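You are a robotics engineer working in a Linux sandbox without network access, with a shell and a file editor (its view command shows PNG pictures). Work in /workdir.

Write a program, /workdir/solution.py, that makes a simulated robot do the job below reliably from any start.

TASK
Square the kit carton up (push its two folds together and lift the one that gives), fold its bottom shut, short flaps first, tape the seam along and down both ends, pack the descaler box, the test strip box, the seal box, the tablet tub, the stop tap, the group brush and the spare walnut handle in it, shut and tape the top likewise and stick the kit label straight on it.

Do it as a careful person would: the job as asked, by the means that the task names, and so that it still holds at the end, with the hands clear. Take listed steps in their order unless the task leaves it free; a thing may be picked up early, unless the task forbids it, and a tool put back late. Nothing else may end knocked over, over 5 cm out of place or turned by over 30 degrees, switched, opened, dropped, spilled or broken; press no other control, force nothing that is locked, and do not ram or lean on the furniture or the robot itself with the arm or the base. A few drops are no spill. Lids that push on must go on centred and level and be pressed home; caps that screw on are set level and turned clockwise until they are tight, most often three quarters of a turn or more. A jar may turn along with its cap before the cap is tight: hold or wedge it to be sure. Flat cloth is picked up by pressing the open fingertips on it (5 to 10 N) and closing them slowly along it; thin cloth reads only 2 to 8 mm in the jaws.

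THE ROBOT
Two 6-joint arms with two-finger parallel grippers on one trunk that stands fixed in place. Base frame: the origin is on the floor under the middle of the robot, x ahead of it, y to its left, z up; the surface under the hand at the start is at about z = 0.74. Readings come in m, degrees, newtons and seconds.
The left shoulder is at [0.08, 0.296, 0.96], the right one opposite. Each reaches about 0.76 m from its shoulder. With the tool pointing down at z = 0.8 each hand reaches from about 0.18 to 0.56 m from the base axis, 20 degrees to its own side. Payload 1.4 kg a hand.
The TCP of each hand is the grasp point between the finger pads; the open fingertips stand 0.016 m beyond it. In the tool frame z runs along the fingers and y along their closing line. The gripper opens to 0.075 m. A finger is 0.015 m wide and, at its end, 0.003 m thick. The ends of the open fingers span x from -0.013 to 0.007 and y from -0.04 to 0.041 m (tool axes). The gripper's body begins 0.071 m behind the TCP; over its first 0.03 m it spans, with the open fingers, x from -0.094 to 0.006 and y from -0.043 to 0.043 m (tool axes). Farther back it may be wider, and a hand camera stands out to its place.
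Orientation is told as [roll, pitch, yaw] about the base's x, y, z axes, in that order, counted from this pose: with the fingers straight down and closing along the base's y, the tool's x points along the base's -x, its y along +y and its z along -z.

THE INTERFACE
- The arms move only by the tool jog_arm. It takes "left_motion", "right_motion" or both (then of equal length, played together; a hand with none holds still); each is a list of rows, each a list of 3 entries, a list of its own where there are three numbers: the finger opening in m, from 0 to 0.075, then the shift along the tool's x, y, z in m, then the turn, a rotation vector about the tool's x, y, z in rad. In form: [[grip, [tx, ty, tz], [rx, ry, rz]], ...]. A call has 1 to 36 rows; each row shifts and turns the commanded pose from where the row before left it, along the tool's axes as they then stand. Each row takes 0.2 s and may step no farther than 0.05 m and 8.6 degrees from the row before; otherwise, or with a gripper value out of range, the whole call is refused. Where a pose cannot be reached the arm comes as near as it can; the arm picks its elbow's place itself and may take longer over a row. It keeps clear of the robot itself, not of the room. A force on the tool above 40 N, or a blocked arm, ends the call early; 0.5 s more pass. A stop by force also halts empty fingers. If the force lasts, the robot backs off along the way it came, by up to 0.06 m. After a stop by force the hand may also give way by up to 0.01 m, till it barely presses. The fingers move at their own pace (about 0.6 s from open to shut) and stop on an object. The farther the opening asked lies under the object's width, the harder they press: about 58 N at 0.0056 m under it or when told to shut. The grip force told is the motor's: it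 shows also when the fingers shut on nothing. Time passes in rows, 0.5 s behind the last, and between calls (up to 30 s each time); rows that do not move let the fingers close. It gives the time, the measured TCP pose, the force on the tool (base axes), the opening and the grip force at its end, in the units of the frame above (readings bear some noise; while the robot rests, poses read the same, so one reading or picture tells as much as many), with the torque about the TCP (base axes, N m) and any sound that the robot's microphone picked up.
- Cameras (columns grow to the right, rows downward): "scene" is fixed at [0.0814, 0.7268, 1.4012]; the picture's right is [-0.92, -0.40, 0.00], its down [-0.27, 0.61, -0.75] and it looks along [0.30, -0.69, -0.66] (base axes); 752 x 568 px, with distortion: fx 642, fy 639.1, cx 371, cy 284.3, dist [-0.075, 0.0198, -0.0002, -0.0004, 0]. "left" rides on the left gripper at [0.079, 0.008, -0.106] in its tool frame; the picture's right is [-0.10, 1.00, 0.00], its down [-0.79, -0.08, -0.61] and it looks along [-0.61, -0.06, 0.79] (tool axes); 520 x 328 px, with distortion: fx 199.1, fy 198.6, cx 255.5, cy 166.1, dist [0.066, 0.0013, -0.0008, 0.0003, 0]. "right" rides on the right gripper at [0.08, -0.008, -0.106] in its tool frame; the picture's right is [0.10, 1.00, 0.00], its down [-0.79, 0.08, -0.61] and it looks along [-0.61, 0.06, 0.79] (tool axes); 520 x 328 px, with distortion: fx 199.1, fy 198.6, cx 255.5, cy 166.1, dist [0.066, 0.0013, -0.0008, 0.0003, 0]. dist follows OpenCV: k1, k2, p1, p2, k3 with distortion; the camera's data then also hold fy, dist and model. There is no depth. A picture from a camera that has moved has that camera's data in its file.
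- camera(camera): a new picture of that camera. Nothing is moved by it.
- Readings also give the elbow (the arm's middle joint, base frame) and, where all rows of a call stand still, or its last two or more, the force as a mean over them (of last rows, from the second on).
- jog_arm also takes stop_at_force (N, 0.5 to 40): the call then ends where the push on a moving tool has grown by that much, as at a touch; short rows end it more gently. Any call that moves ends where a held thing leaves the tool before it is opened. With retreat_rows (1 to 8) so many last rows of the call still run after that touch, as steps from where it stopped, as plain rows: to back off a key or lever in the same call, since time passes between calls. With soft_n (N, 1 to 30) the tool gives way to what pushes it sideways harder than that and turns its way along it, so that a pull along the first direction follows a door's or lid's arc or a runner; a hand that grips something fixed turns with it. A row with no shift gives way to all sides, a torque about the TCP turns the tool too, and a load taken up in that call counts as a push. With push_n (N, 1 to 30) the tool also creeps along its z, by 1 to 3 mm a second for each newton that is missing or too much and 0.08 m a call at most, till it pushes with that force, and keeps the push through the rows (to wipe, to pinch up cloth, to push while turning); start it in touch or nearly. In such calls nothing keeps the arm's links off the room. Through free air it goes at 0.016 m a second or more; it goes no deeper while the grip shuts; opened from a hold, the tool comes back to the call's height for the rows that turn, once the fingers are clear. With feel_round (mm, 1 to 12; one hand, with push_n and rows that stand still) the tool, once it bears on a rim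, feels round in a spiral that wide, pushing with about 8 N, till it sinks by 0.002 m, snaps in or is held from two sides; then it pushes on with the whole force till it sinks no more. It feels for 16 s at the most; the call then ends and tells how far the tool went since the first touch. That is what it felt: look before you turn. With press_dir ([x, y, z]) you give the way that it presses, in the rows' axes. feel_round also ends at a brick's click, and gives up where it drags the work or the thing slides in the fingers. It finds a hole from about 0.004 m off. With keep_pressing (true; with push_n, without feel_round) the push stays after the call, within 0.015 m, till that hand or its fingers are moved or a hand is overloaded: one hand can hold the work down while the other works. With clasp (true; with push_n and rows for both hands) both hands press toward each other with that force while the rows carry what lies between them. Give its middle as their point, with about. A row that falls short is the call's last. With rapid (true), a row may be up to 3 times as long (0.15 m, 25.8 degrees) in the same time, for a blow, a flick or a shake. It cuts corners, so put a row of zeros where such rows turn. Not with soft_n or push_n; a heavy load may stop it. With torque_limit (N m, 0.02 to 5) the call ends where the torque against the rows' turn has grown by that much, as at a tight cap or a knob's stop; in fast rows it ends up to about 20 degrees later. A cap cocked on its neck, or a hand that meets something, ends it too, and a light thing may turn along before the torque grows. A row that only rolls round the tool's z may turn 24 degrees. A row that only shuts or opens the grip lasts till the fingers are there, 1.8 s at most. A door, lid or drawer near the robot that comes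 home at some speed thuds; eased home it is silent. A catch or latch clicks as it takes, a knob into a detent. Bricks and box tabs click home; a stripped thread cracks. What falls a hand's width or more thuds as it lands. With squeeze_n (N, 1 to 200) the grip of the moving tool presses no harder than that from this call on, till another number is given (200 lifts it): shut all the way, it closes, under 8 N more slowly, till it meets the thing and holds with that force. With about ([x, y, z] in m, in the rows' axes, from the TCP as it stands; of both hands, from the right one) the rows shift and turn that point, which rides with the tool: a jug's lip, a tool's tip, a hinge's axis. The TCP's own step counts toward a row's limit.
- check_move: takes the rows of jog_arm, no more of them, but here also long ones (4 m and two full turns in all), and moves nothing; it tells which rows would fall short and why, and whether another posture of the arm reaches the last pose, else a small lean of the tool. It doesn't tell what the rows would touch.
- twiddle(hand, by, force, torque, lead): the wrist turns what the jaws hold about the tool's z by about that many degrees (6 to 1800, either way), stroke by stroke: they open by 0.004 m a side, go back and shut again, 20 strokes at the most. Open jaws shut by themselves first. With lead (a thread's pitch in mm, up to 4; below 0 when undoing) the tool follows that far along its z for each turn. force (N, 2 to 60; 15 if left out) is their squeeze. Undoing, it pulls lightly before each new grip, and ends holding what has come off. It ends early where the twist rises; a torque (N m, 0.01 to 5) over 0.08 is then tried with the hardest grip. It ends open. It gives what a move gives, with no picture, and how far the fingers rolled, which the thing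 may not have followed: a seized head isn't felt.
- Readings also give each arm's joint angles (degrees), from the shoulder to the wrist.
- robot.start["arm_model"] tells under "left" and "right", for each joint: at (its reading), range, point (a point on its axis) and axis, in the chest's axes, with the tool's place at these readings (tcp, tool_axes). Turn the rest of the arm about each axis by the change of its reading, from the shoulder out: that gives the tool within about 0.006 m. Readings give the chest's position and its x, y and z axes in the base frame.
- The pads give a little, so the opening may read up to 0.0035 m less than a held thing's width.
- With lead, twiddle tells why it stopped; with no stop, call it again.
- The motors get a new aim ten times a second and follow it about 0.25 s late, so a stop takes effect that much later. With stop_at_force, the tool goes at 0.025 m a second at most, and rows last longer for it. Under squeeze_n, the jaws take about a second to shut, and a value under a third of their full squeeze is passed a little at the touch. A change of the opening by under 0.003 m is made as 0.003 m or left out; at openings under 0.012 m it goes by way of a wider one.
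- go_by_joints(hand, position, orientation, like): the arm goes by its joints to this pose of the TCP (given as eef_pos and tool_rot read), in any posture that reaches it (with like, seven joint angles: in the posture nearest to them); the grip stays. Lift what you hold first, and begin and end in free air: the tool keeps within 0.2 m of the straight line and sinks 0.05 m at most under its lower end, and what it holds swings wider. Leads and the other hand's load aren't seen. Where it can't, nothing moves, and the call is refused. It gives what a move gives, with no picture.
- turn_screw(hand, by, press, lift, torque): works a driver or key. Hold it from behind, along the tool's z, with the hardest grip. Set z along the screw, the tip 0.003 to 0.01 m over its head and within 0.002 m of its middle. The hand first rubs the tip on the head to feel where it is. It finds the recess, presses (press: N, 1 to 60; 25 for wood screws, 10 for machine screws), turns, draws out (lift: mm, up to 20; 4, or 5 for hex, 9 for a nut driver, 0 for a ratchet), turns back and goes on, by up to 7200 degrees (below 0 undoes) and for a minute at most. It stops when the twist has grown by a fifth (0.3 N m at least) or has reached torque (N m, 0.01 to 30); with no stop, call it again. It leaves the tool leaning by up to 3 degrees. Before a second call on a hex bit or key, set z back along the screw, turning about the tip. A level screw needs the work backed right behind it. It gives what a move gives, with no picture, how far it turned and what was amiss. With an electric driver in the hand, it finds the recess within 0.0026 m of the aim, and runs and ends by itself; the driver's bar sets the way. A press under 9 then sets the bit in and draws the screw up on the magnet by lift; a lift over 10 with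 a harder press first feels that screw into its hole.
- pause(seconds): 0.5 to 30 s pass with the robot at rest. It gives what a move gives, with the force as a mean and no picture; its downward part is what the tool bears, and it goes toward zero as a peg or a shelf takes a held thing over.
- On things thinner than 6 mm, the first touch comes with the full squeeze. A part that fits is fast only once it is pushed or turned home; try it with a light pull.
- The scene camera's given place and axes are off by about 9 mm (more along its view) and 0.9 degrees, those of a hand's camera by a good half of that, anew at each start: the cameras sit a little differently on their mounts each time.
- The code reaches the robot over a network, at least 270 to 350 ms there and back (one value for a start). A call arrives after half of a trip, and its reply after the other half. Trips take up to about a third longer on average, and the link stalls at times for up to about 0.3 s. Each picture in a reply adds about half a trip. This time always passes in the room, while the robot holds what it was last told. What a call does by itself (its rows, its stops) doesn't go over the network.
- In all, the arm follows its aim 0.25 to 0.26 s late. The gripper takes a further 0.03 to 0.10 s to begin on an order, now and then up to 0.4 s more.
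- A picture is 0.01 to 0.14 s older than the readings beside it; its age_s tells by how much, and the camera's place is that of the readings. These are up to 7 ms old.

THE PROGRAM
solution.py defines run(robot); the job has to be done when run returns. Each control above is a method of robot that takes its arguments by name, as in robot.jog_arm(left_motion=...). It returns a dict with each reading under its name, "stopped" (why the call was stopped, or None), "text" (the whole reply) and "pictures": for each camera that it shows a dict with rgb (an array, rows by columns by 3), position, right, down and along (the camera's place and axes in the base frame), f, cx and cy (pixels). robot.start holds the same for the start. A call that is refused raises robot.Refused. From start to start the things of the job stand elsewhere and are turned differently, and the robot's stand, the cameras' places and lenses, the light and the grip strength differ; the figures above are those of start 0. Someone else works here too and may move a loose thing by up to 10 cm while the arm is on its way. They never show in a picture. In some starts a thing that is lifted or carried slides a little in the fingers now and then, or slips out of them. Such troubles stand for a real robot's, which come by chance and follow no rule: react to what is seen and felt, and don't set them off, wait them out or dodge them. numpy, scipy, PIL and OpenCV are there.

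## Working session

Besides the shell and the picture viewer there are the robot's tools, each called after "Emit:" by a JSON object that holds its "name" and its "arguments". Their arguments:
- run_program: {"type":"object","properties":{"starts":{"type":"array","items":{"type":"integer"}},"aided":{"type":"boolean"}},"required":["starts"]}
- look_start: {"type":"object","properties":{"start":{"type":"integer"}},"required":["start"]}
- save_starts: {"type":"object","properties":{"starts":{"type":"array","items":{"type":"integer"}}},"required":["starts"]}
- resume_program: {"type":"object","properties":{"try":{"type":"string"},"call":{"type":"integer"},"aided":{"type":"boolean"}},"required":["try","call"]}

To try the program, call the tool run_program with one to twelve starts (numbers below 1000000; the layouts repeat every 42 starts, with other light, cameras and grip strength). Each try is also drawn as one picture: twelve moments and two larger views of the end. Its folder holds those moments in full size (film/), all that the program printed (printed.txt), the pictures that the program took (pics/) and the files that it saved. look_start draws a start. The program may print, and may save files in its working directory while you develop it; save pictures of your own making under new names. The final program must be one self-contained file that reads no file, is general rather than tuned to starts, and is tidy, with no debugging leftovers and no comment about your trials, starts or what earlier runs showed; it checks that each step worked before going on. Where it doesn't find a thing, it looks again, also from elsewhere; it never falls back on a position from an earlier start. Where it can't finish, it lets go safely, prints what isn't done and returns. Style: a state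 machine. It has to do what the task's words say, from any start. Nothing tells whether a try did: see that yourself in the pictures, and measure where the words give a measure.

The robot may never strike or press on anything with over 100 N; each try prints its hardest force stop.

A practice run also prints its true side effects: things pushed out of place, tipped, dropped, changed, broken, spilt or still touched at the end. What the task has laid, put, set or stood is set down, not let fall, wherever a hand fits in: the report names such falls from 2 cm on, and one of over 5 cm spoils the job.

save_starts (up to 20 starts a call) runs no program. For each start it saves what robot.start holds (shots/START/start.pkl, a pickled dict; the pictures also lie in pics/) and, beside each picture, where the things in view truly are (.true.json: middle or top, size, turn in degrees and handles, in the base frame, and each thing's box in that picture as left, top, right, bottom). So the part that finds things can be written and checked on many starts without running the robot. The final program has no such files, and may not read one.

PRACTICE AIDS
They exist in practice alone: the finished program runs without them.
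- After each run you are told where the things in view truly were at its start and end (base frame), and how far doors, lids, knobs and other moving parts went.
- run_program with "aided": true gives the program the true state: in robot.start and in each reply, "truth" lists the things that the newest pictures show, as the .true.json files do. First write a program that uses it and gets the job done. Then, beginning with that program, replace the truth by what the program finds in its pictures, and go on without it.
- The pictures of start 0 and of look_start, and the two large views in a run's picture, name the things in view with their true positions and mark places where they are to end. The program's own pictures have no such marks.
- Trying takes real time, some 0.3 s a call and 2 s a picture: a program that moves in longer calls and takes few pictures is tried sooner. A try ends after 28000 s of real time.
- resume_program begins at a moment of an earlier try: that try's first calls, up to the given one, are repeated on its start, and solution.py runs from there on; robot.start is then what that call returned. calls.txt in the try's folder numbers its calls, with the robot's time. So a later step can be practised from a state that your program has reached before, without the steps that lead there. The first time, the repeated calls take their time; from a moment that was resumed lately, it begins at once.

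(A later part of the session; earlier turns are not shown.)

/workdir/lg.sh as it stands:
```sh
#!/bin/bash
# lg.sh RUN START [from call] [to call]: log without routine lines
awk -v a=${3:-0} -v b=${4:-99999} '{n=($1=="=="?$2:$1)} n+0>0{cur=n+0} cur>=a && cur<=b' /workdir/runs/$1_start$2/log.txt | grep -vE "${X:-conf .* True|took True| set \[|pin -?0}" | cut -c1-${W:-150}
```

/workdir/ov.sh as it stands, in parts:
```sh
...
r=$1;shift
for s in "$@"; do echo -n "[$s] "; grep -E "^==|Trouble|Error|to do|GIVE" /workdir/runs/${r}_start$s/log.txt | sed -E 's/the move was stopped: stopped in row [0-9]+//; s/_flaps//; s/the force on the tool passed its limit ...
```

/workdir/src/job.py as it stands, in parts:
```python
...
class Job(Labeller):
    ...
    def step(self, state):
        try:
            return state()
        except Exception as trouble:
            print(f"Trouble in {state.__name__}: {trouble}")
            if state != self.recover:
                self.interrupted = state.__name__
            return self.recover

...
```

Emit:
{"name": "run_program", "arguments": {"starts": [46,48,15,1,2,3,5,8,10,11,14,17], "aided": true}}

```text
start 46: the program ran to its end; ended at 1876 s after 1067 calls; force stops 0; side effects: none; picture: runs/088_start46/film.png
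truly, at the start (base frame, m): kit carton middle [0.461, -0.027, 0.742], turned -89.0 degrees; descaler box middle [0.359, 0.202, 0.757], turned -102.0 degrees; kit carton inside top [0.416, -0.028, 0.828], turned -89.0 degrees; test strip box middle [0.356, 0.389, 0.751], turned -85.0 degrees; seal box middle [0.537, 0.225, 0.753], turned -54.0 degrees; tablet tub middle [0.626, 0.319, 0.759], turned 95.0 degrees; stop tap middle [0.694, -0.059, 0.758], turned 89.0 degrees; group brush middle [0.431, 0.373, 0.755], turned -70.0 degrees; spare walnut handle middle [0.69, 0.117, 0.754], turned 168.0 degrees; kit label middle [0.681, -0.254, 0.815], turned -68.0 degrees; kit carton left bottom flap middle [0.37, 0.006, 0.749], turned to 0.0 degrees (shut 90.0, open 0.0); kit carton front bottom flap middle [0.367, -0.029, 0.742], turned to 0.0 degrees (shut 90.0, open 0.0); kit carton back bottom flap middle [0.371, -0.199, 0.752], turned to 0.0 degrees (shut 90.0, open 0.0); kit carton left wall middle [0.46, 0.008, 0.749], turned to 2.0 degrees (shut 90.0, open 0.0); kit carton back wall middle [0.465, -0.197, 0.752], turned to 178.0 degrees (shut 90.0, open 0.0); kit carton left top flap middle [0.55, 0.011, 0.749], turned to 0.0 degrees (shut 90.0, open 0.0)
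truly, at the end (base frame, m): kit carton middle [0.505, -0.014, 0.792], turned -87.0 degrees; kit label middle [0.379, -0.02, 0.845], turned 3.0 degrees; kit carton right wall middle [0.425, -0.141, 0.792], turned to 89.4 degrees (shut 90.0, open 0.0); kit carton right top flap middle [0.422, -0.098, 0.839], turned to 90.0 degrees (shut 90.0, open 0.0); kit carton left wall middle [0.412, 0.102, 0.792], turned to 89.4 degrees (shut 90.0, open 0.0); kit carton left top flap middle [0.414, 0.059, 0.839], turned to 90.0 degrees (shut 90.0, open 0.0); blue tape gun middle [0.604, -0.463, 0.769], turned 8.0 degrees; kit carton back top flap middle [0.375, -0.023, 0.843], turned to 90.2 degrees (shut 90.0, open 0.0); kit carton back wall middle [0.332, -0.025, 0.792], turned to 90.6 degrees (shut 90.0, open 0.0)
truly, parts that move: kit carton left bottom flap turns from 90 (shut) to 0 (open) degrees: 0 at the start, -0.3 to 151.9 on the way, 89.8 at the end; kit carton front bottom flap turns from 90 (shut) to 0 (open) degrees: 0 at the start, 0 to 90.3 on the way, 90.2 at the end; kit carton back bottom flap turns from 90 (shut) to 0 (open) degrees: 0 at the start, -1.4 to 90.3 on the way, 90.2 at the end; kit carton left wall turns from 90 (shut) to 0 (open) degrees: 2 at the start, 2 to 135 on the way, 89.4 at the end; kit carton back wall turns from 90 (shut) to 0 (open) degrees: 178 at the start, 45 to 178 on the way, 90.6 at the end; kit carton left top flap turns from 90 (shut) to 0 (open) degrees: 0 at the start, -0.6 to 152.9 on the way, 90 at the end; kit carton back top flap turns from 90 (shut) to 0 (open) degrees: 0 at the start, -0.9 to 90.3 on the way, 90.2 at the end; kit carton front top flap turns from 90 (shut) to 0 (open) degrees: 0 at the start, -3.8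 to 90.3 on the way, 90.3 at the end

start 48: the program ran to its end; ended at 2010 s after 1136 calls; force stops 0; side effects: none; picture: runs/088_start48/film.png
truly, at the start (base frame, m): kit carton middle [0.465, 0.025, 0.742], turned -90.0 degrees; descaler box middle [0.628, 0.293, 0.757], turned -19.0 degrees; kit carton inside top [0.42, 0.025, 0.828], turned -90.0 degrees; test strip box middle [0.329, 0.345, 0.751], turned -60.0 degrees; seal box middle [0.475, 0.264, 0.753], turned 76.0 degrees; tablet tub middle [0.507, 0.365, 0.759], turned 149.0 degrees; stop tap middle [0.431, 0.173, 0.758], turned -6.0 degrees; group brush middle [0.683, 0.19, 0.755], turned 168.0 degrees; spare walnut handle middle [0.71, -0.046, 0.754], turned -17.0 degrees; kit label middle [0.695, -0.2, 0.815], turned -90.0 degrees; kit carton back bottom flap middle [0.371, -0.145, 0.752], turned to 0.0 degrees (shut 90.0, open 0.0); kit carton front bottom flap middle [0.371, 0.025, 0.742], turned to 0.0 degrees (shut 90.0, open 0.0); kit carton left bottom flap middle [0.375, 0.06, 0.749], turned to 0.0 degrees (shut 90.0, open 0.0); kit carton back wall middle [0.465, -0.145, 0.752], turned to 178.0 degrees (shut 90.0, open 0.0); kit carton left wall middle [0.465, 0.06, 0.749], turned to 2.0 degrees (shut 90.0, open 0.0); kit carton back top flap middle [0.559, -0.145, 0.752], turned to 0.0 degrees (shut 90.0, open 0.0)
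truly, at the end (base frame, m): kit carton middle [0.512, -0.008, 0.792], turned -90.0 degrees; kit label middle [0.379, 0.0, 0.845], turned 1.0 degrees; blue tape gun middle [0.489, -0.397, 0.769], turned 2.0 degrees; kit carton right wall middle [0.425, -0.131, 0.792], turned to 89.1 degrees (shut 90.0, open 0.0); kit carton left wall middle [0.425, 0.113, 0.792], turned to 89.1 degrees (shut 90.0, open 0.0); kit carton right top flap middle [0.424, -0.088, 0.839], turned to 90.0 degrees (shut 90.0, open 0.0); kit carton left top flap middle [0.426, 0.07, 0.839], turned to 90.0 degrees (shut 90.0, open 0.0)
truly, parts that move: kit carton back bottom flap turns from 90 (shut) to 0 (open) degrees: 0 at the start, -2.3 to 90.3 on the way, 90 at the end; kit carton front bottom flap turns from 90 (shut) to 0 (open) degrees: 0 at the start, 0 to 90.3 on the way, 90 at the end; kit carton left bottom flap turns from 90 (shut) to 0 (open) degrees: 0 at the start, -0.5 to 155.3 on the way, 89.8 at the end; kit carton back wall turns from 90 (shut) to 0 (open) degrees: 178 at the start, 45 to 178 on the way, 90.9 at the end; kit carton left wall turns from 90 (shut) to 0 (open) degrees: 2 at the start, 2 to 135 on the way, 89.1 at the end; kit carton back top flap turns from 90 (shut) to 0 (open) degrees: 0 at the start, -1.5 to 90.3 on the way, 90.1 at the end; kit carton left top flap turns from 90 (shut) to 0 (open) degrees: 0 at the start, -0.7 to 155.9 on the way, 90 at the end; kit carton front top flap turns from 90 (shut) to 0 (open) degrees: 0 at the start, -2.9 to 90.3 on the way, 90.3 at the end

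start 15: the program ran to its end; ended at 1794 s after 1031 calls; force stops 0; side effects: none; picture: runs/088_start15/film.png
truly, at the start (base frame, m): kit carton middle [0.409, -0.051, 0.742], turned -82.0 degrees; descaler box middle [0.559, 0.156, 0.757], turned -77.0 degrees; kit carton inside top [0.364, -0.057, 0.828], turned -82.0 degrees; test strip box middle [0.291, 0.132, 0.751], turned -76.0 degrees; seal box middle [0.381, 0.264, 0.753], turned 156.0 degrees; tablet tub middle [0.589, 0.281, 0.759], turned -48.0 degrees; stop tap middle [0.452, 0.179, 0.758], turned -174.0 degrees; group brush middle [0.678, 0.025, 0.755], turned -67.0 degrees; spare walnut handle middle [0.606, -0.094, 0.754], turned -96.0 degrees; kit label middle [0.678, -0.277, 0.815], turned -103.0 degrees; kit carton front bottom flap middle [0.316, -0.063, 0.742], turned to 0.0 degrees (shut 90.0, open 0.0); kit carton left bottom flap middle [0.315, -0.028, 0.749], turned to 0.0 degrees (shut 90.0, open 0.0); kit carton back bottom flap middle [0.339, -0.232, 0.752], turned to 0.0 degrees (shut 90.0, open 0.0); kit carton left wall middle [0.404, -0.016, 0.749], turned to 2.0 degrees (shut 90.0, open 0.0); kit carton back wall middle [0.432, -0.219, 0.752], turned to 178.0 degrees (shut 90.0, open 0.0); kit carton right bottom flap middle [0.347, -0.266, 0.745], turned to -0.0 degrees (shut 90.0, open 0.0)
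truly, at the end (base frame, m): kit label middle [0.381, -0.024, 0.845], turned 8.0 degrees; blue tape gun middle [0.484, -0.463, 0.769], turned 10.0 degrees; kit carton right wall middle [0.442, -0.136, 0.792], turned to 89.3 degrees (shut 90.0, open 0.0); kit carton right top flap middle [0.437, -0.093, 0.839], turned to 90.0 degrees (shut 90.0, open 0.0); kit carton left wall middle [0.417, 0.106, 0.792], turned to 89.3 degrees (shut 90.0, open 0.0); kit carton left top flap middle [0.422, 0.063, 0.839], turned to 90.0 degrees (shut 90.0, open 0.0); kit carton back top flap middle [0.386, -0.021, 0.843], turned to 90.2 degrees (shut 90.0, open 0.0); kit carton back wall middle [0.343, -0.025, 0.792], turned to 90.7 degrees (shut 90.0, open 0.0)
truly, parts that move: kit carton front bottom flap turns from 90 (shut) to 0 (open) degrees: 0 at the start, -0.4 to 90.3 on the way, 90.2 at the end; kit carton left bottom flap turns from 90 (shut) to 0 (open) degrees: 0 at the start, -0.9 to 152.5 on the way, 89.8 at the end; kit carton back bottom flap turns from 90 (shut) to 0 (open) degrees: 0 at the start, -1.4 to 90.3 on the way, 90 at the end; kit carton left wall turns from 90 (shut) to 0 (open) degrees: 2 at the start, 2 to 135 on the way, 89.3 at the end; kit carton back wall turns from 90 (shut) to 0 (open) degrees: 178 at the start, 45 to 178 on the way, 90.7 at the end; kit carton right bottom flap turns from 90 (shut) to 0 (open) degrees: -0 at the start, -0.5 to 150.5 on the way, 89.7 at the end; kit carton right wall turns from 90 (shut) to 0 (open) degrees: 2 at the start, 2 to 135 on the way, 89.3 at the end; kit carton right top flap turns from 90 (shut) to 0 (open) degrees: -0 at the start, -1.5 to 151.2 on the way, 90 at the end

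start 1: the program ran to its end; ended at 1932 s after 1084 calls; force stops 0; side effects: none; picture: runs/088_start1/film.png
truly, at the start (base frame, m): kit carton middle [0.437, 0.005, 0.742], turned -101.0 degrees; descaler box middle [0.672, 0.218, 0.757], turned 56.0 degrees; kit carton inside top [0.393, 0.014, 0.828], turned -101.0 degrees; test strip box middle [0.429, 0.417, 0.751], turned -29.0 degrees; seal box middle [0.416, 0.24, 0.753], turned 95.0 degrees; tablet tub middle [0.505, 0.302, 0.759], turned -94.0 degrees; stop tap middle [0.309, 0.422, 0.758], turned 80.0 degrees; group brush middle [0.533, 0.194, 0.755], turned -160.0 degrees; spare walnut handle middle [0.643, -0.068, 0.754], turned -158.0 degrees; kit label middle [0.681, -0.22, 0.815], turned -67.0 degrees; kit carton back bottom flap middle [0.312, -0.143, 0.752], turned to 0.0 degrees (shut 90.0, open 0.0); kit carton back wall middle [0.404, -0.161, 0.752], turned to 178.0 degrees (shut 90.0, open 0.0); kit carton front bottom flap middle [0.345, 0.023, 0.742], turned to 0.0 degrees (shut 90.0, open 0.0); kit carton left bottom flap middle [0.355, 0.057, 0.749], turned to 0.0 degrees (shut 90.0, open 0.0); kit carton left wall middle [0.444, 0.04, 0.749], turned to 2.0 degrees (shut 90.0, open 0.0); kit carton back top flap middle [0.496, -0.18, 0.752], turned to 0.0 degrees (shut 90.0, open 0.0)
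truly, at the end (base frame, m): kit carton middle [0.51, -0.008, 0.792], turned -92.0 degrees; kit label middle [0.387, -0.002, 0.845], turned -2.0 degrees; blue tape gun middle [0.439, -0.386, 0.769], turned 12.0 degrees; kit carton right wall middle [0.418, -0.127, 0.792], turned to 88.9 degrees (shut 90.0, open 0.0); kit carton right top flap middle [0.419, -0.084, 0.839], turned to 90.0 degrees (shut 90.0, open 0.0); kit carton left wall middle [0.428, 0.116, 0.792], turned to 88.9 degrees (shut 90.0, open 0.0); kit carton left top flap middle [0.427, 0.073, 0.839], turned to 90.0 degrees (shut 90.0, open 0.0)
truly, parts that move: kit carton back bottom flap turns from 90 (shut) to 0 (open) degrees: 0 at the start, -1.5 to 90.3 on the way, 90 at the end; kit carton back wall turns from 90 (shut) to 0 (open) degrees: 178 at the start, 45 to 178 on the way, 91.1 at the end; kit carton front bottom flap turns from 90 (shut) to 0 (open) degrees: 0 at the start, -1.2 to 90.3 on the way, 90 at the end; kit carton left bottom flap turns from 90 (shut) to 0 (open) degrees: 0 at the start, -0.5 to 154.7 on the way, 89.8 at the end; kit carton left wall turns from 90 (shut) to 0 (open) degrees: 2 at the start, 2 to 135 on the way, 88.9 at the end; kit carton back top flap turns from 90 (shut) to 0 (open) degrees: 0 at the start, 0 to 90.3 on the way, 90.2 at the end; kit carton left top flap turns from 90 (shut) to 0 (open) degrees: 0 at the start, -0.9 to 153.3 on the way, 90 at the end; kit carton front top flap turns from 90 (shut) to 0 (open) degrees: 0 at the start, -0.7 to 90.3 on the way, 90.3 at the end

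start 2: the program ran to its end; ended at 1895 s after 1048 calls; force stops 0; side effects: none; picture: runs/088_start2/film.png
truly, at the start (base frame, m): kit carton middle [0.34, -0.031, 0.742], turned -90.0 degrees; descaler box middle [0.311, 0.195, 0.757], turned 155.0 degrees; kit carton inside top [0.295, -0.031, 0.828], turned -90.0 degrees; test strip box middle [0.421, 0.201, 0.751], turned 107.0 degrees; seal box middle [0.432, 0.316, 0.753], turned 41.0 degrees; tablet tub middle [0.289, 0.373, 0.759], turned 86.0 degrees; stop tap middle [0.501, 0.217, 0.758], turned -58.0 degrees; group brush middle [0.625, 0.282, 0.755], turned 149.0 degrees; spare walnut handle middle [0.651, 0.053, 0.754], turned 77.0 degrees; kit label middle [0.664, -0.272, 0.815], turned -71.0 degrees; kit carton back wall middle [0.341, -0.201, 0.752], turned to 178.0 degrees (shut 90.0, open 0.0); kit carton back bottom flap middle [0.247, -0.202, 0.752], turned to 0.0 degrees (shut 90.0, open 0.0); kit carton left wall middle [0.34, 0.004, 0.749], turned to 2.0 degrees (shut 90.0, open 0.0); kit carton front bottom flap middle [0.246, -0.032, 0.742], turned to 0.0 degrees (shut 90.0, open 0.0); kit carton back top flap middle [0.435, -0.2, 0.752], turned to 0.0 degrees (shut 90.0, open 0.0); kit carton left bottom flap middle [0.25, 0.003, 0.749], turned to 0.0 degrees (shut 90.0, open 0.0)
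truly, at the end (base frame, m): kit label middle [0.389, -0.014, 0.845], turned 5.0 degrees; blue tape gun middle [0.513, -0.454, 0.769], turned -8.0 degrees; kit carton right wall middle [0.436, -0.137, 0.792], turned to 88.6 degrees (shut 90.0, open 0.0); kit carton right top flap middle [0.431, -0.095, 0.839], turned to 90.0 degrees (shut 90.0, open 0.0); kit carton left wall middle [0.41, 0.105, 0.792], turned to 88.6 degrees (shut 90.0, open 0.0); kit carton left top flap middle [0.416, 0.062, 0.839], turned to 90.0 degrees (shut 90.0, open 0.0); kit carton back top flap middle [0.38, -0.023, 0.843], turned to 90.2 degrees (shut 90.0, open 0.0); kit carton back wall middle [0.337, -0.027, 0.792], turned to 91.4 degrees (shut 90.0, open 0.0)
truly, parts that move: kit carton back wall turns from 90 (shut) to 0 (open) degrees: 178 at the start, 45 to 178 on the way, 91.4 at the end; kit carton back bottom flap turns from 90 (shut) to 0 (open) degrees: 0 at the start, -0.6 to 90.3 on the way, 90 at the end; kit carton left wall turns from 90 (shut) to 0 (open) degrees: 2 at the start, 2 to 135 on the way, 88.6 at the end; kit carton front bottom flap turns from 90 (shut) to 0 (open) degrees: 0 at the start, 0 to 90.3 on the way, 90.1 at the end; kit carton back top flap turns from 90 (shut) to 0 (open) degrees: 0 at the start, -0.3 to 90.3 on the way, 90.2 at the end; kit carton left bottom flap turns from 90 (shut) to 0 (open) degrees: 0 at the start, 0 to 154.7 on the way, 89.8 at the end; kit carton left top flap turns from 90 (shut) to 0 (open) degrees: 0 at the start, -0.8 to 152 on the way, 90 at the end; kit carton front top flap turns from 90 (shut) to 0 (open) degrees: 0 at the start, -1 to 90.3 on the way, 90.3 at the end

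start 3: the program ran to its end; ended at 2117 s after 1188 calls; force stops 0; side effects: none; picture: runs/088_start3/film.png
truly, at the start (base frame, m): kit carton middle [0.34, -0.158, 0.742], turned -80.0 degrees; descaler box middle [0.374, 0.074, 0.757], turned 102.0 degrees; kit carton inside top [0.296, -0.166, 0.828], turned -80.0 degrees; test strip box middle [0.248, 0.134, 0.751], turned -142.0 degrees; seal box middle [0.554, 0.106, 0.753], turned 170.0 degrees; tablet tub middle [0.377, 0.232, 0.759], turned -21.0 degrees; stop tap middle [0.501, 0.2, 0.758], turned 17.0 degrees; group brush middle [0.582, -0.017, 0.755], turned 146.0 degrees; spare walnut handle middle [0.541, -0.151, 0.754], turned -87.0 degrees; kit label middle [0.566, -0.343, 0.815], turned -116.0 degrees; kit carton left wall middle [0.334, -0.124, 0.749], turned to 2.0 degrees (shut 90.0, open 0.0); kit carton front bottom flap middle [0.248, -0.174, 0.742], turned to 0.0 degrees (shut 90.0, open 0.0); kit carton left bottom flap middle [0.245, -0.139, 0.749], turned to 0.0 degrees (shut 90.0, open 0.0); kit carton back wall middle [0.369, -0.326, 0.752], turned to 178.0 degrees (shut 90.0, open 0.0); kit carton back bottom flap middle [0.276, -0.341, 0.752], turned to 0.0 degrees (shut 90.0, open 0.0); kit carton front top flap middle [0.433, -0.142, 0.742], turned to 0.0 degrees (shut 90.0, open 0.0)
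truly, at the end (base frame, m): kit carton middle [0.518, 0.0, 0.792], turned -83.0 degrees; kit label middle [0.394, -0.018, 0.845], turned 4.0 degrees; blue tape gun middle [0.527, -0.535, 0.769], turned 5.0 degrees; kit carton right wall middle [0.446, -0.134, 0.792], turned to 87.8 degrees (shut 90.0, open 0.0); label feeder middle [0.589, -0.355, 0.777], turned -116.0 degrees; kit carton right top flap middle [0.439, -0.092, 0.839], turned to 90.0 degrees (shut 90.0, open 0.0); kit carton left wall middle [0.418, 0.108, 0.792], turned to 87.8 degrees (shut 90.0, open 0.0); kit carton left top flap middle [0.424, 0.065, 0.839], turned to 90.0 degrees (shut 90.0, open 0.0); kit carton back top flap middle [0.389, -0.021, 0.843], turned to 90.2 degrees (shut 90.0, open 0.0); kit carton back wall middle [0.346, -0.026, 0.792], turned to 92.2 degrees (shut 90.0, open 0.0)
truly, parts that move: kit carton left wall turns from 90 (shut) to 0 (open) degrees: 2 at the start, 2 to 135 on the way, 87.8 at the end; kit carton front bottom flap turns from 90 (shut) to 0 (open) degrees: 0 at the start, -0.4 to 90.3 on the way, 90.2 at the end; kit carton left bottom flap turns from 90 (shut) to 0 (open) degrees: 0 at the start, -0.8 to 157 on the way, 89.7 at the end; kit carton back wall turns from 90 (shut) to 0 (open) degrees: 178 at the start, 45 to 178 on the way, 92.2 at the end; kit carton back bottom flap turns from 90 (shut) to 0 (open) degrees: 0 at the start, -1.4 to 90.3 on the way, 90.1 at the end; kit carton front top flap turns from 90 (shut) to 0 (open) degrees: 0 at the start, -4.4 to 90.3 on the way, 90.3 at the end; kit carton right bottom flap turns from 90 (shut) to 0 (open) degrees: -0 at the start, -0 to 155.5 on the way, 89.7 at the end; kit carton back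 top flap turns from 90 (shut) to 0 (open) degrees: 0 at the start, -1.3 to 90.3 on the way, 90.2 at the end

start 5: the program ran to its end; ended at 1862 s after 1021 calls; force stops 0; side effects: none; picture: runs/088_start5/film.png
truly, at the start (base frame, m): kit carton middle [0.42, -0.071, 0.742], turned -87.0 degrees; descaler box middle [0.309, 0.21, 0.757], turned 102.0 degrees; kit carton inside top [0.376, -0.073, 0.828], turned -87.0 degrees; test strip box middle [0.393, 0.375, 0.751], turned 115.0 degrees; seal box middle [0.411, 0.139, 0.753], turned 151.0 degrees; tablet tub middle [0.408, 0.255, 0.759], turned 30.0 degrees; stop tap middle [0.5, 0.14, 0.758], turned -18.0 degrees; group brush middle [0.552, 0.248, 0.755], turned -85.0 degrees; spare walnut handle middle [0.657, -0.133, 0.754], turned -44.0 degrees; kit label middle [0.605, -0.296, 0.815], turned -90.0 degrees; kit carton front bottom flap middle [0.326, -0.075, 0.742], turned to 0.0 degrees (shut 90.0, open 0.0); kit carton left bottom flap middle [0.329, -0.04, 0.749], turned to 0.0 degrees (shut 90.0, open 0.0); kit carton back bottom flap middle [0.335, -0.245, 0.752], turned to 0.0 degrees (shut 90.0, open 0.0); kit carton left wall middle [0.418, -0.036, 0.749], turned to 2.0 degrees (shut 90.0, open 0.0); kit carton back wall middle [0.429, -0.24, 0.752], turned to 178.0 degrees (shut 90.0, open 0.0); kit carton right bottom flap middle [0.341, -0.28, 0.745], turned to -0.0 degrees (shut 90.0, open 0.0)
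truly, at the end (base frame, m): kit carton middle [0.516, -0.008, 0.792], turned -86.0 degrees; kit label middle [0.39, -0.011, 0.845], turned 3.0 degrees; blue tape gun middle [0.47, -0.48, 0.769], turned 14.0 degrees; kit carton right wall middle [0.437, -0.136, 0.792], turned to 89.4 degrees (shut 90.0, open 0.0); kit carton right top flap middle [0.434, -0.093, 0.839], turned to 90.0 degrees (shut 90.0, open 0.0); kit carton left wall middle [0.421, 0.107, 0.792], turned to 89.4 degrees (shut 90.0, open 0.0); kit carton left top flap middle [0.424, 0.064, 0.839], turned to 90.0 degrees (shut 90.0, open 0.0); label feeder middle [0.631, -0.296, 0.777], turned -90.0 degrees; kit carton back top flap middle [0.386, -0.018, 0.843], turned to 90.2 degrees (shut 90.0, open 0.0)
truly, parts that move: kit carton front bottom flap turns from 90 (shut) to 0 (open) degrees: 0 at the start, -0.2 to 90.3 on the way, 90.2 at the end; kit carton left bottom flap turns from 90 (shut) to 0 (open) degrees: 0 at the start, -0.7 to 157.4 on the way, 89.9 at the end; kit carton back bottom flap turns from 90 (shut) to 0 (open) degrees: 0 at the start, -1.5 to 90.3 on the way, 90 at the end; kit carton left wall turns from 90 (shut) to 0 (open) degrees: 2 at the start, 2 to 135 on the way, 89.4 at the end; kit carton back wall turns from 90 (shut) to 0 (open) degrees: 178 at the start, 45 to 178 on the way, 90.6 at the end; kit carton right bottom flap turns from 90 (shut) to 0 (open) degrees: -0 at the start, -0.1 to 151.9 on the way, 89.7 at the end; kit carton right wall turns from 90 (shut) to 0 (open) degrees: 2 at the start, 2 to 135 on the way, 89.4 at the end; kit carton right top flap turns from 90 (shut) to 0 (open) degrees: -0 at the start, -1 to 150.7 on the way, 90 at the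 end

start 8: the program ran to its end; ended at 1967 s after 1061 calls; force stops 0; side effects: none; picture: runs/088_start8/film.png
truly, at the start (base frame, m): kit carton middle [0.315, -0.025, 0.742], turned -90.0 degrees; descaler box middle [0.42, 0.331, 0.757], turned 96.0 degrees; kit carton inside top [0.27, -0.025, 0.828], turned -90.0 degrees; test strip box middle [0.301, 0.371, 0.751], turned -146.0 degrees; seal box middle [0.517, 0.226, 0.753], turned 14.0 degrees; tablet tub middle [0.382, 0.206, 0.759], turned 27.0 degrees; stop tap middle [0.282, 0.157, 0.758], turned -71.0 degrees; group brush middle [0.527, 0.124, 0.755], turned 45.0 degrees; spare walnut handle middle [0.519, -0.081, 0.754], turned 25.0 degrees; kit label middle [0.545, -0.25, 0.815], turned -90.0 degrees; kit carton front bottom flap middle [0.221, -0.025, 0.742], turned to 0.0 degrees (shut 90.0, open 0.0); kit carton left bottom flap middle [0.225, 0.01, 0.749], turned to 0.0 degrees (shut 90.0, open 0.0); kit carton left wall middle [0.315, 0.01, 0.749], turned to 2.0 degrees (shut 90.0, open 0.0); kit carton back bottom flap middle [0.221, -0.195, 0.752], turned to 0.0 degrees (shut 90.0, open 0.0); kit carton back wall middle [0.315, -0.195, 0.752], turned to 178.0 degrees (shut 90.0, open 0.0); kit carton left top flap middle [0.405, 0.01, 0.749], turned to 0.0 degrees (shut 90.0, open 0.0)
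truly, at the end (base frame, m): kit carton middle [0.513, -0.006, 0.792], turned -90.0 degrees; kit label middle [0.382, -0.002, 0.845], turned 1.0 degrees; blue tape gun middle [0.343, -0.446, 0.769], turned 2.0 degrees; kit carton right wall middle [0.426, -0.129, 0.792], turned to 89.0 degrees (shut 90.0, open 0.0); kit carton left wall middle [0.427, 0.115, 0.792], turned to 89.0 degrees (shut 90.0, open 0.0); kit carton right top flap middle [0.426, -0.086, 0.839], turned to 90.0 degrees (shut 90.0, open 0.0); label feeder middle [0.571, -0.25, 0.777], turned -90.0 degrees; kit carton left top flap middle [0.427, 0.072, 0.839], turned to 90.0 degrees (shut 90.0, open 0.0)
truly, parts that move: kit carton front bottom flap turns from 90 (shut) to 0 (open) degrees: 0 at the start, 0 to 90.3 on the way, 90.2 at the end; kit carton left bottom flap turns from 90 (shut) to 0 (open) degrees: 0 at the start, -0.5 to 154.8 on the way, 89.9 at the end; kit carton left wall turns from 90 (shut) to 0 (open) degrees: 2 at the start, 2 to 135 on the way, 89 at the end; kit carton back bottom flap turns from 90 (shut) to 0 (open) degrees: 0 at the start, -0.7 to 90.3 on the way, 90 at the end; kit carton back wall turns from 90 (shut) to 0 (open) degrees: 178 at the start, 45 to 178 on the way, 91 at the end; kit carton left top flap turns from 90 (shut) to 0 (open) degrees: 0 at the start, -0.4 to 153.9 on the way, 90 at the end; kit carton back top flap turns from 90 (shut) to 0 (open) degrees: 0 at the start, 0 to 90.3 on the way, 90.1 at the end; kit carton front top flap turns from 90 (shut) to 0 (open) degrees: 0 at the start, -1.5 to 90.3 on the way, 90.3 at the end

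start 10: the program ran to its end; ended at 1881 s after 1030 calls; force stops 0; side effects: none; picture: runs/088_start10/film.png
truly, at the start (base frame, m): kit carton middle [0.365, -0.075, 0.742], turned -90.0 degrees; descaler box middle [0.286, 0.128, 0.757], turned -73.0 degrees; kit carton inside top [0.32, -0.075, 0.828], turned -90.0 degrees; test strip box middle [0.384, 0.324, 0.751], turned -111.0 degrees; seal box middle [0.394, 0.112, 0.753], turned -74.0 degrees; tablet tub middle [0.258, 0.234, 0.759], turned 27.0 degrees; stop tap middle [0.452, 0.189, 0.758], turned -128.0 degrees; group brush middle [0.57, 0.19, 0.755], turned -146.0 degrees; spare walnut handle middle [0.588, -0.19, 0.754], turned 13.0 degrees; kit label middle [0.595, -0.3, 0.815], turned -90.0 degrees; kit carton back wall middle [0.365, -0.245, 0.752], turned to 178.0 degrees (shut 90.0, open 0.0); kit carton back bottom flap middle [0.271, -0.245, 0.752], turned to 0.0 degrees (shut 90.0, open 0.0); kit carton back top flap middle [0.459, -0.245, 0.752], turned to 0.0 degrees (shut 90.0, open 0.0); kit carton left wall middle [0.365, -0.04, 0.749], turned to 2.0 degrees (shut 90.0, open 0.0); kit carton front bottom flap middle [0.271, -0.075, 0.742], turned to 0.0 degrees (shut 90.0, open 0.0); kit carton front top flap middle [0.459, -0.075, 0.742], turned to 0.0 degrees (shut 90.0, open 0.0)
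truly, at the end (base frame, m): kit label middle [0.385, -0.017, 0.845], turned 4.0 degrees; blue tape gun middle [0.4, -0.495, 0.769], turned 2.0 degrees; kit carton right wall middle [0.433, -0.137, 0.792], turned to 90.0 degrees (shut 90.0, open 0.0); kit carton right top flap middle [0.432, -0.094, 0.839], turned to 90.0 degrees (shut 90.0, open 0.0); kit carton left wall middle [0.422, 0.107, 0.792], turned to 90.0 degrees (shut 90.0, open 0.0); kit carton left top flap middle [0.424, 0.063, 0.839], turned to 90.0 degrees (shut 90.0, open 0.0); label feeder middle [0.621, -0.3, 0.777], turned -90.0 degrees; kit carton back top flap middle [0.384, -0.017, 0.843], turned to 90.2 degrees (shut 90.0, open 0.0)
truly, parts that move: kit carton back wall turns from 90 (shut) to 0 (open) degrees: 178 at the start, 45 to 178 on the way, 90 at the end; kit carton back bottom flap turns from 90 (shut) to 0 (open) degrees: 0 at the start, -2.2 to 90.3 on the way, 90.2 at the end; kit carton back top flap turns from 90 (shut) to 0 (open) degrees: 0 at the start, -0.4 to 90.3 on the way, 90.2 at the end; kit carton left wall turns from 90 (shut) to 0 (open) degrees: 2 at the start, 2 to 135 on the way, 90 at the end; kit carton front bottom flap turns from 90 (shut) to 0 (open) degrees: 0 at the start, 0 to 90.3 on the way, 90.2 at the end; kit carton front top flap turns from 90 (shut) to 0 (open) degrees: 0 at the start, -2.3 to 90.3 on the way, 90.3 at the end; kit carton left bottom flap turns from 90 (shut) to 0 (open) degrees: 0 at the start, -0.3 to 151.9 on the way, 89.8 at the end; kit carton left top flap turns from 90 (shut) to 0 (open) degrees: 0 at the start, -0.3 to 152 on the way, 90 at the end

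start 11: the program ran to its end; ended at 1920 s after 1033 calls; force stops 0; side effects: none; picture: runs/088_start11/film.png
truly, at the start (base frame, m): kit carton middle [0.436, 0.006, 0.742], turned -87.0 degrees; descaler box middle [0.503, 0.423, 0.757], turned -65.0 degrees; kit carton inside top [0.392, 0.004, 0.828], turned -87.0 degrees; test strip box middle [0.337, 0.411, 0.751], turned 146.0 degrees; seal box middle [0.448, 0.212, 0.753], turned 89.0 degrees; tablet tub middle [0.592, 0.332, 0.759], turned 93.0 degrees; stop tap middle [0.398, 0.339, 0.758], turned 13.0 degrees; group brush middle [0.573, 0.218, 0.755], turned -112.0 degrees; spare walnut handle middle [0.666, 0.128, 0.754], turned -124.0 degrees; kit label middle [0.695, -0.2, 0.815], turned -90.0 degrees; kit carton front bottom flap middle [0.343, 0.001, 0.742], turned to 0.0 degrees (shut 90.0, open 0.0); kit carton left bottom flap middle [0.345, 0.037, 0.749], turned to 0.0 degrees (shut 90.0, open 0.0); kit carton back bottom flap middle [0.352, -0.168, 0.752], turned to 0.0 degrees (shut 90.0, open 0.0); kit carton left wall middle [0.435, 0.042, 0.749], turned to 2.0 degrees (shut 90.0, open 0.0); kit carton back wall middle [0.446, -0.163, 0.752], turned to 178.0 degrees (shut 90.0, open 0.0); kit carton left top flap middle [0.524, 0.046, 0.749], turned to 0.0 degrees (shut 90.0, open 0.0)
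truly, at the end (base frame, m): kit carton middle [0.513, -0.008, 0.792], turned -85.0 degrees; kit label middle [0.386, -0.015, 0.845], turned 6.0 degrees; blue tape gun middle [0.498, -0.394, 0.769], turned 3.0 degrees; kit carton right wall middle [0.438, -0.138, 0.792], turned to 89.5 degrees (shut 90.0, open 0.0); kit carton right top flap middle [0.434, -0.095, 0.839], turned to 90.0 degrees (shut 90.0, open 0.0); kit carton left wall middle [0.416, 0.105, 0.792], turned to 89.5 degrees (shut 90.0, open 0.0); kit carton left top flap middle [0.42, 0.062, 0.839], turned to 90.0 degrees (shut 90.0, open 0.0); kit carton back top flap middle [0.384, -0.021, 0.843], turned to 90.2 degrees (shut 90.0, open 0.0); kit carton back wall middle [0.341, -0.025, 0.792], turned to 90.5 degrees (shut 90.0, open 0.0)
truly, parts that move: kit carton front bottom flap turns from 90 (shut) to 0 (open) degrees: 0 at the start, -0.4 to 90.3 on the way, 90 at the end; kit carton left bottom flap turns from 90 (shut) to 0 (open) degrees: 0 at the start, -0.6 to 152.5 on the way, 89.7 at the end; kit carton back bottom flap turns from 90 (shut) to 0 (open) degrees: 0 at the start, -1.7 to 90.3 on the way, 90 at the end; kit carton left wall turns from 90 (shut) to 0 (open) degrees: 2 at the start, 2 to 135 on the way, 89.5 at the end; kit carton back wall turns from 90 (shut) to 0 (open) degrees: 178 at the start, 45 to 178 on the way, 90.5 at the end; kit carton left top flap turns from 90 (shut) to 0 (open) degrees: 0 at the start, -0.7 to 148.4 on the way, 90 at the end; kit carton back top flap turns from 90 (shut) to 0 (open) degrees: 0 at the start, 0 to 90.3 on the way, 90.2 at the end; kit carton front top flap turns from 90 (shut) to 0 (open) degrees: 0 at the start, -1.4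 to 90.3 on the way, 90.3 at the end

start 14: the program ran to its end; ended at 2005 s after 1115 calls; force stops 0; side effects: none; picture: runs/088_start14/film.png
truly, at the start (base frame, m): kit carton middle [0.415, -0.025, 0.742], turned -90.0 degrees; descaler box middle [0.626, 0.173, 0.757], turned 66.0 degrees; kit carton inside top [0.37, -0.025, 0.828], turned -90.0 degrees; test strip box middle [0.344, 0.323, 0.751], turned -66.0 degrees; seal box middle [0.538, 0.19, 0.753], turned -97.0 degrees; tablet tub middle [0.43, 0.33, 0.759], turned 130.0 degrees; stop tap middle [0.59, 0.268, 0.758], turned 49.0 degrees; group brush middle [0.644, 0.07, 0.755], turned -170.0 degrees; spare walnut handle middle [0.637, -0.099, 0.754], turned 162.0 degrees; kit label middle [0.645, -0.25, 0.815], turned -90.0 degrees; kit carton back bottom flap middle [0.321, -0.195, 0.752], turned to 0.0 degrees (shut 90.0, open 0.0); kit carton front bottom flap middle [0.321, -0.025, 0.742], turned to 0.0 degrees (shut 90.0, open 0.0); kit carton left bottom flap middle [0.325, 0.01, 0.749], turned to 0.0 degrees (shut 90.0, open 0.0); kit carton right bottom flap middle [0.325, -0.23, 0.745], turned to -0.0 degrees (shut 90.0, open 0.0); kit carton back wall middle [0.415, -0.195, 0.752], turned to 178.0 degrees (shut 90.0, open 0.0); kit carton left wall middle [0.415, 0.01, 0.749], turned to 2.0 degrees (shut 90.0, open 0.0)
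truly, at the end (base frame, m): kit carton middle [0.464, 0.115, 0.792], turned -38.0 degrees; seal box middle [0.445, 0.092, 0.785], turned -42.0 degrees; stop tap middle [0.443, 0.086, 0.816], turned 139.0 degrees; kit label middle [0.645, -0.25, 0.815], turned -90.0 degrees; blue tape gun middle [0.446, -0.448, 0.769], turned 2.0 degrees; kit carton left top flap middle [0.317, 0.121, 0.882], turned to 1.5 degrees (shut 90.0, open 0.0); kit carton left wall middle [0.316, 0.122, 0.792], turned to 88.7 degrees (shut 90.0, open 0.0); kit carton front top flap middle [0.441, 0.086, 0.865], turned to 59.2 degrees (shut 90.0, open 0.0); kit carton back top flap middle [0.382, 0.006, 0.865], turned to 59.8 degrees (shut 90.0, open 0.0)
truly, parts that move: kit carton back bottom flap turns from 90 (shut) to 0 (open) degrees: 0 at the start, -1.5 to 90.3 on the way, 90.2 at the end; kit carton front bottom flap turns from 90 (shut) to 0 (open) degrees: 0 at the start, -0.1 to 90.3 on the way, 90.1 at the end; kit carton left bottom flap turns from 90 (shut) to 0 (open) degrees: 0 at the start, -0.7 to 154 on the way, 89.7 at the end; kit carton right bottom flap turns from 90 (shut) to 0 (open) degrees: -0 at the start, -0.4 to 152.9 on the way, 89.7 at the end; kit carton back wall turns from 90 (shut) to 0 (open) degrees: 178 at the start, 45 to 178 on the way, 91.3 at the end; kit carton left wall turns from 90 (shut) to 0 (open) degrees: 2 at the start, 2 to 135 on the way, 88.7 at the end; kit carton right wall turns from 90 (shut) to 0 (open) degrees: 2 at the start, 2 to 135 on the way, 88.7 at the end; kit carton right top flap turns from 90 (shut) to 0 (open) degrees: -0 at the start, -27.9 to 4.4 on the way, -9.2 at the end

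start 17: the program ran to its end; ended at 1998 s after 1118 calls; force stops 0; side effects: none; picture: runs/088_start17/film.png
truly, at the start (base frame, m): kit carton middle [0.365, -0.125, 0.742], turned -90.0 degrees; descaler box middle [0.375, 0.182, 0.757], turned 1.0 degrees; kit carton inside top [0.32, -0.125, 0.828], turned -90.0 degrees; test strip box middle [0.266, 0.242, 0.751], turned 179.0 degrees; seal box middle [0.35, 0.109, 0.753], turned -21.0 degrees; tablet tub middle [0.353, 0.253, 0.759], turned 3.0 degrees; stop tap middle [0.49, 0.195, 0.758], turned 40.0 degrees; group brush middle [0.587, -0.029, 0.755], turned 48.0 degrees; spare walnut handle middle [0.594, -0.22, 0.754], turned -133.0 degrees; kit label middle [0.595, -0.35, 0.815], turned -90.0 degrees; kit carton back wall middle [0.365, -0.295, 0.752], turned to 178.0 degrees (shut 90.0, open 0.0); kit carton back bottom flap middle [0.271, -0.295, 0.752], turned to 0.0 degrees (shut 90.0, open 0.0); kit carton front bottom flap middle [0.271, -0.125, 0.742], turned to 0.0 degrees (shut 90.0, open 0.0); kit carton left wall middle [0.365, -0.09, 0.749], turned to 2.0 degrees (shut 90.0, open 0.0); kit carton back top flap middle [0.459, -0.295, 0.752], turned to 0.0 degrees (shut 90.0, open 0.0); kit carton left bottom flap middle [0.275, -0.09, 0.749], turned to 0.0 degrees (shut 90.0, open 0.0)
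truly, at the end (base frame, m): kit carton middle [0.513, -0.006, 0.792], turned -90.0 degrees; kit label middle [0.381, -0.007, 0.845], turned 0.0 degrees; blue tape gun middle [0.401, -0.544, 0.769], turned 3.0 degrees; kit carton right wall middle [0.426, -0.129, 0.792], turned to 88.8 degrees (shut 90.0, open 0.0); kit carton left wall middle [0.426, 0.114, 0.792], turned to 88.8 degrees (shut 90.0, open 0.0); kit carton right top flap middle [0.426, -0.086, 0.839], turned to 90.0 degrees (shut 90.0, open 0.0); kit carton left top flap middle [0.427, 0.071, 0.839], turned to 90.0 degrees (shut 90.0, open 0.0); label feeder middle [0.621, -0.35, 0.777], turned -90.0 degrees
truly, parts that move: kit carton back wall turns from 90 (shut) to 0 (open) degrees: 178 at the start, 45 to 178 on the way, 91.2 at the end; kit carton back bottom flap turns from 90 (shut) to 0 (open) degrees: 0 at the start, -1.3 to 90.3 on the way, 90.2 at the end; kit carton front bottom flap turns from 90 (shut) to 0 (open) degrees: 0 at the start, 0 to 90.3 on the way, 90.1 at the end; kit carton left wall turns from 90 (shut) to 0 (open) degrees: 2 at the start, 2 to 135 on the way, 88.8 at the end; kit carton back top flap turns from 90 (shut) to 0 (open) degrees: 0 at the start, 0 to 90.3 on the way, 90.2 at the end; kit carton left bottom flap turns from 90 (shut) to 0 (open) degrees: 0 at the start, -0.7 to 155 on the way, 89.8 at the end; kit carton left top flap turns from 90 (shut) to 0 (open) degrees: 0 at the start, -0.7 to 153.4 on the way, 90 at the end; kit carton front top flap turns from 90 (shut) to 0 (open) degrees: 0 at the start, -1.1 to 90.3 on the way, 90.3 at the end
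```

```bash
cd /workdir; for s in 46 48 15 1 2 3 5 8 10 11 14 17; do echo -n "[$s] "; grep -E "Trouble|Error|to do|GIVE| tape False|took False|ANCHOR" runs/088_start$s/log.txt | sed -E 's/the move was stopped: stopped in row [0-9]+//; s/; the commanded.*//; s/ z\[.*//; s/ANCHOR.*/ANCHOR/; s/Trouble in //' | cut -c1-70 | tr '\n' ';'; echo; done; W=150 ./lg.sh 088 14 690 900 | grep -v '^!!' | grep -vE "take |shut" | head -50
```

```text
[46] 44 66s ANCHOR;clear:  (right hand): the held thing left the tool;864 took False r;lay_gun:  (right hand): the held thing left the tool;to do [];
[48] 204 took False l;tape_seam:  (right hand): the arm was blocked;456 817s ANCHOR;497 tape False ['TTTTTTTTTTTTTTTTTTTTTTT', '....', 'TTTT'] y-82 t90 th;to do [];
[15] 228 took False l;to do [];
[1] 712 took False l;779 1416s ANCHOR;to do [];
[2] 63 95s ANCHOR;223 took False l;766 1411s ANCHOR;to do [];
[3] 133 took False l;569 took False r;832 took False l;to do [];
[5] to do [];
[8] 165 took False l;1038 took False r;to do [];
[10] 201 took False r;214 took False r;693 1286s ANCHOR;697 took False l;756 1406s ANCHOR;to do [];
[11] 63 98s ANCHOR;759 1428s ANCHOR;to do [];
[14] 63 100s ANCHOR;147 took False l;207 369s ANCHOR;215 378s ANCHOR;223 took False l;365 670s ANCHOR;790 1491s ANCHOR;tape_seam: the roller has slipped off the top;952 1761s ANCHOR;bend_long_flaps: a long flap was not gripped;bend_long_flaps: a long flap was not gripped;bend_long_flaps: a long flap was not gripped;bend_long_flaps: a long flap was not gripped;bend_long_flaps: a long flap was not gripped;GIVE UP;to do ['fold and tape the top', 'stick the label straight on'];
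[17] 817 1481s ANCHOR;to do [];
690 inside roup brush ('-7 -1 22', 0, 0) 
== 690 1299s pack
710 inside seal box ('-5 58 45', -2, 10) 
== 710 1337s pack
726 inside tablet tub ('-1 -40 61', -46, 0) 
== 726 1371s pack
== 746 1406s pack
764 inside stop tap ('-2 48 77', 0, 7) 
== 764 1441s pack
770 SEE q0.90 n3 372 -4 y-91 s90 f0/0 err [ 1 -3  1] max 5 y-90 t90 th=89 
== 770 1449s fold_short_flaps
781 1473s steer  y-51 t90 th=89 lb=90 
787 SEE q0.88 n3 438 39 y-51 s90 f0/0 err [-1 -1  1] max 3 y-51 t90 th=89 lb=90 rb=90 
790 1491s ANCHOR | r [ 0.531 -0.049  0.983] off[38 17  7] 14d g45  y-51 t90 th=89 lb=90 rb=90 
796 1507s fold_short  y-48 t90 th=89 lb=90 lt=-3 rb=90 
== 796 1507s crease_short_flaps
802 SEE q0.91 n3 449 11 y-54 s90 f0/0 err [ 2 -1  1] max 6 y-53 t90 th=89 rb=90 
817 1541s crease_short  y-53 t90 th=89 rb=90 
== 817 1541s bend_long_flaps
823 SEE q0.92 n3 447 11 y-52 s90 f8/10 err [ 0 -1  1] max 3 y-53 t90 th=89 lb=90 rb=90 
840 1578s bend_long  y-58 t90 th=89 ft=25 lb=90 rb=90 
846 SEE q0.94 n3 447 18 y-58 s90 f6/29 err [ 0 -1  1] max 3 y-58 t90 th=89 ft=25 rb=90 
862 1616s bend_long  y-32 t90 th=89 bt=21 ft=24 rb=90 
== 862 1616s press_long_flaps
868 SEE q0.94 n3 461 5 y-32 s90 f14/30 err [1 0 1] max 4 y-32 t90 th=89 bt=21 ft=24 
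891 1657s press_long  y-30 t90 th=89 bt=42 ft=56 rt=-9 
== 891 1657s check_flaps
897 SEE q0.91 n3 465 6 y-30 s90 f12/60 err [ 2 -1  1] max 4 y-30 t90 th=89 bt=42 ft=56 rt=-9 
== 897 1664s take_gun
```

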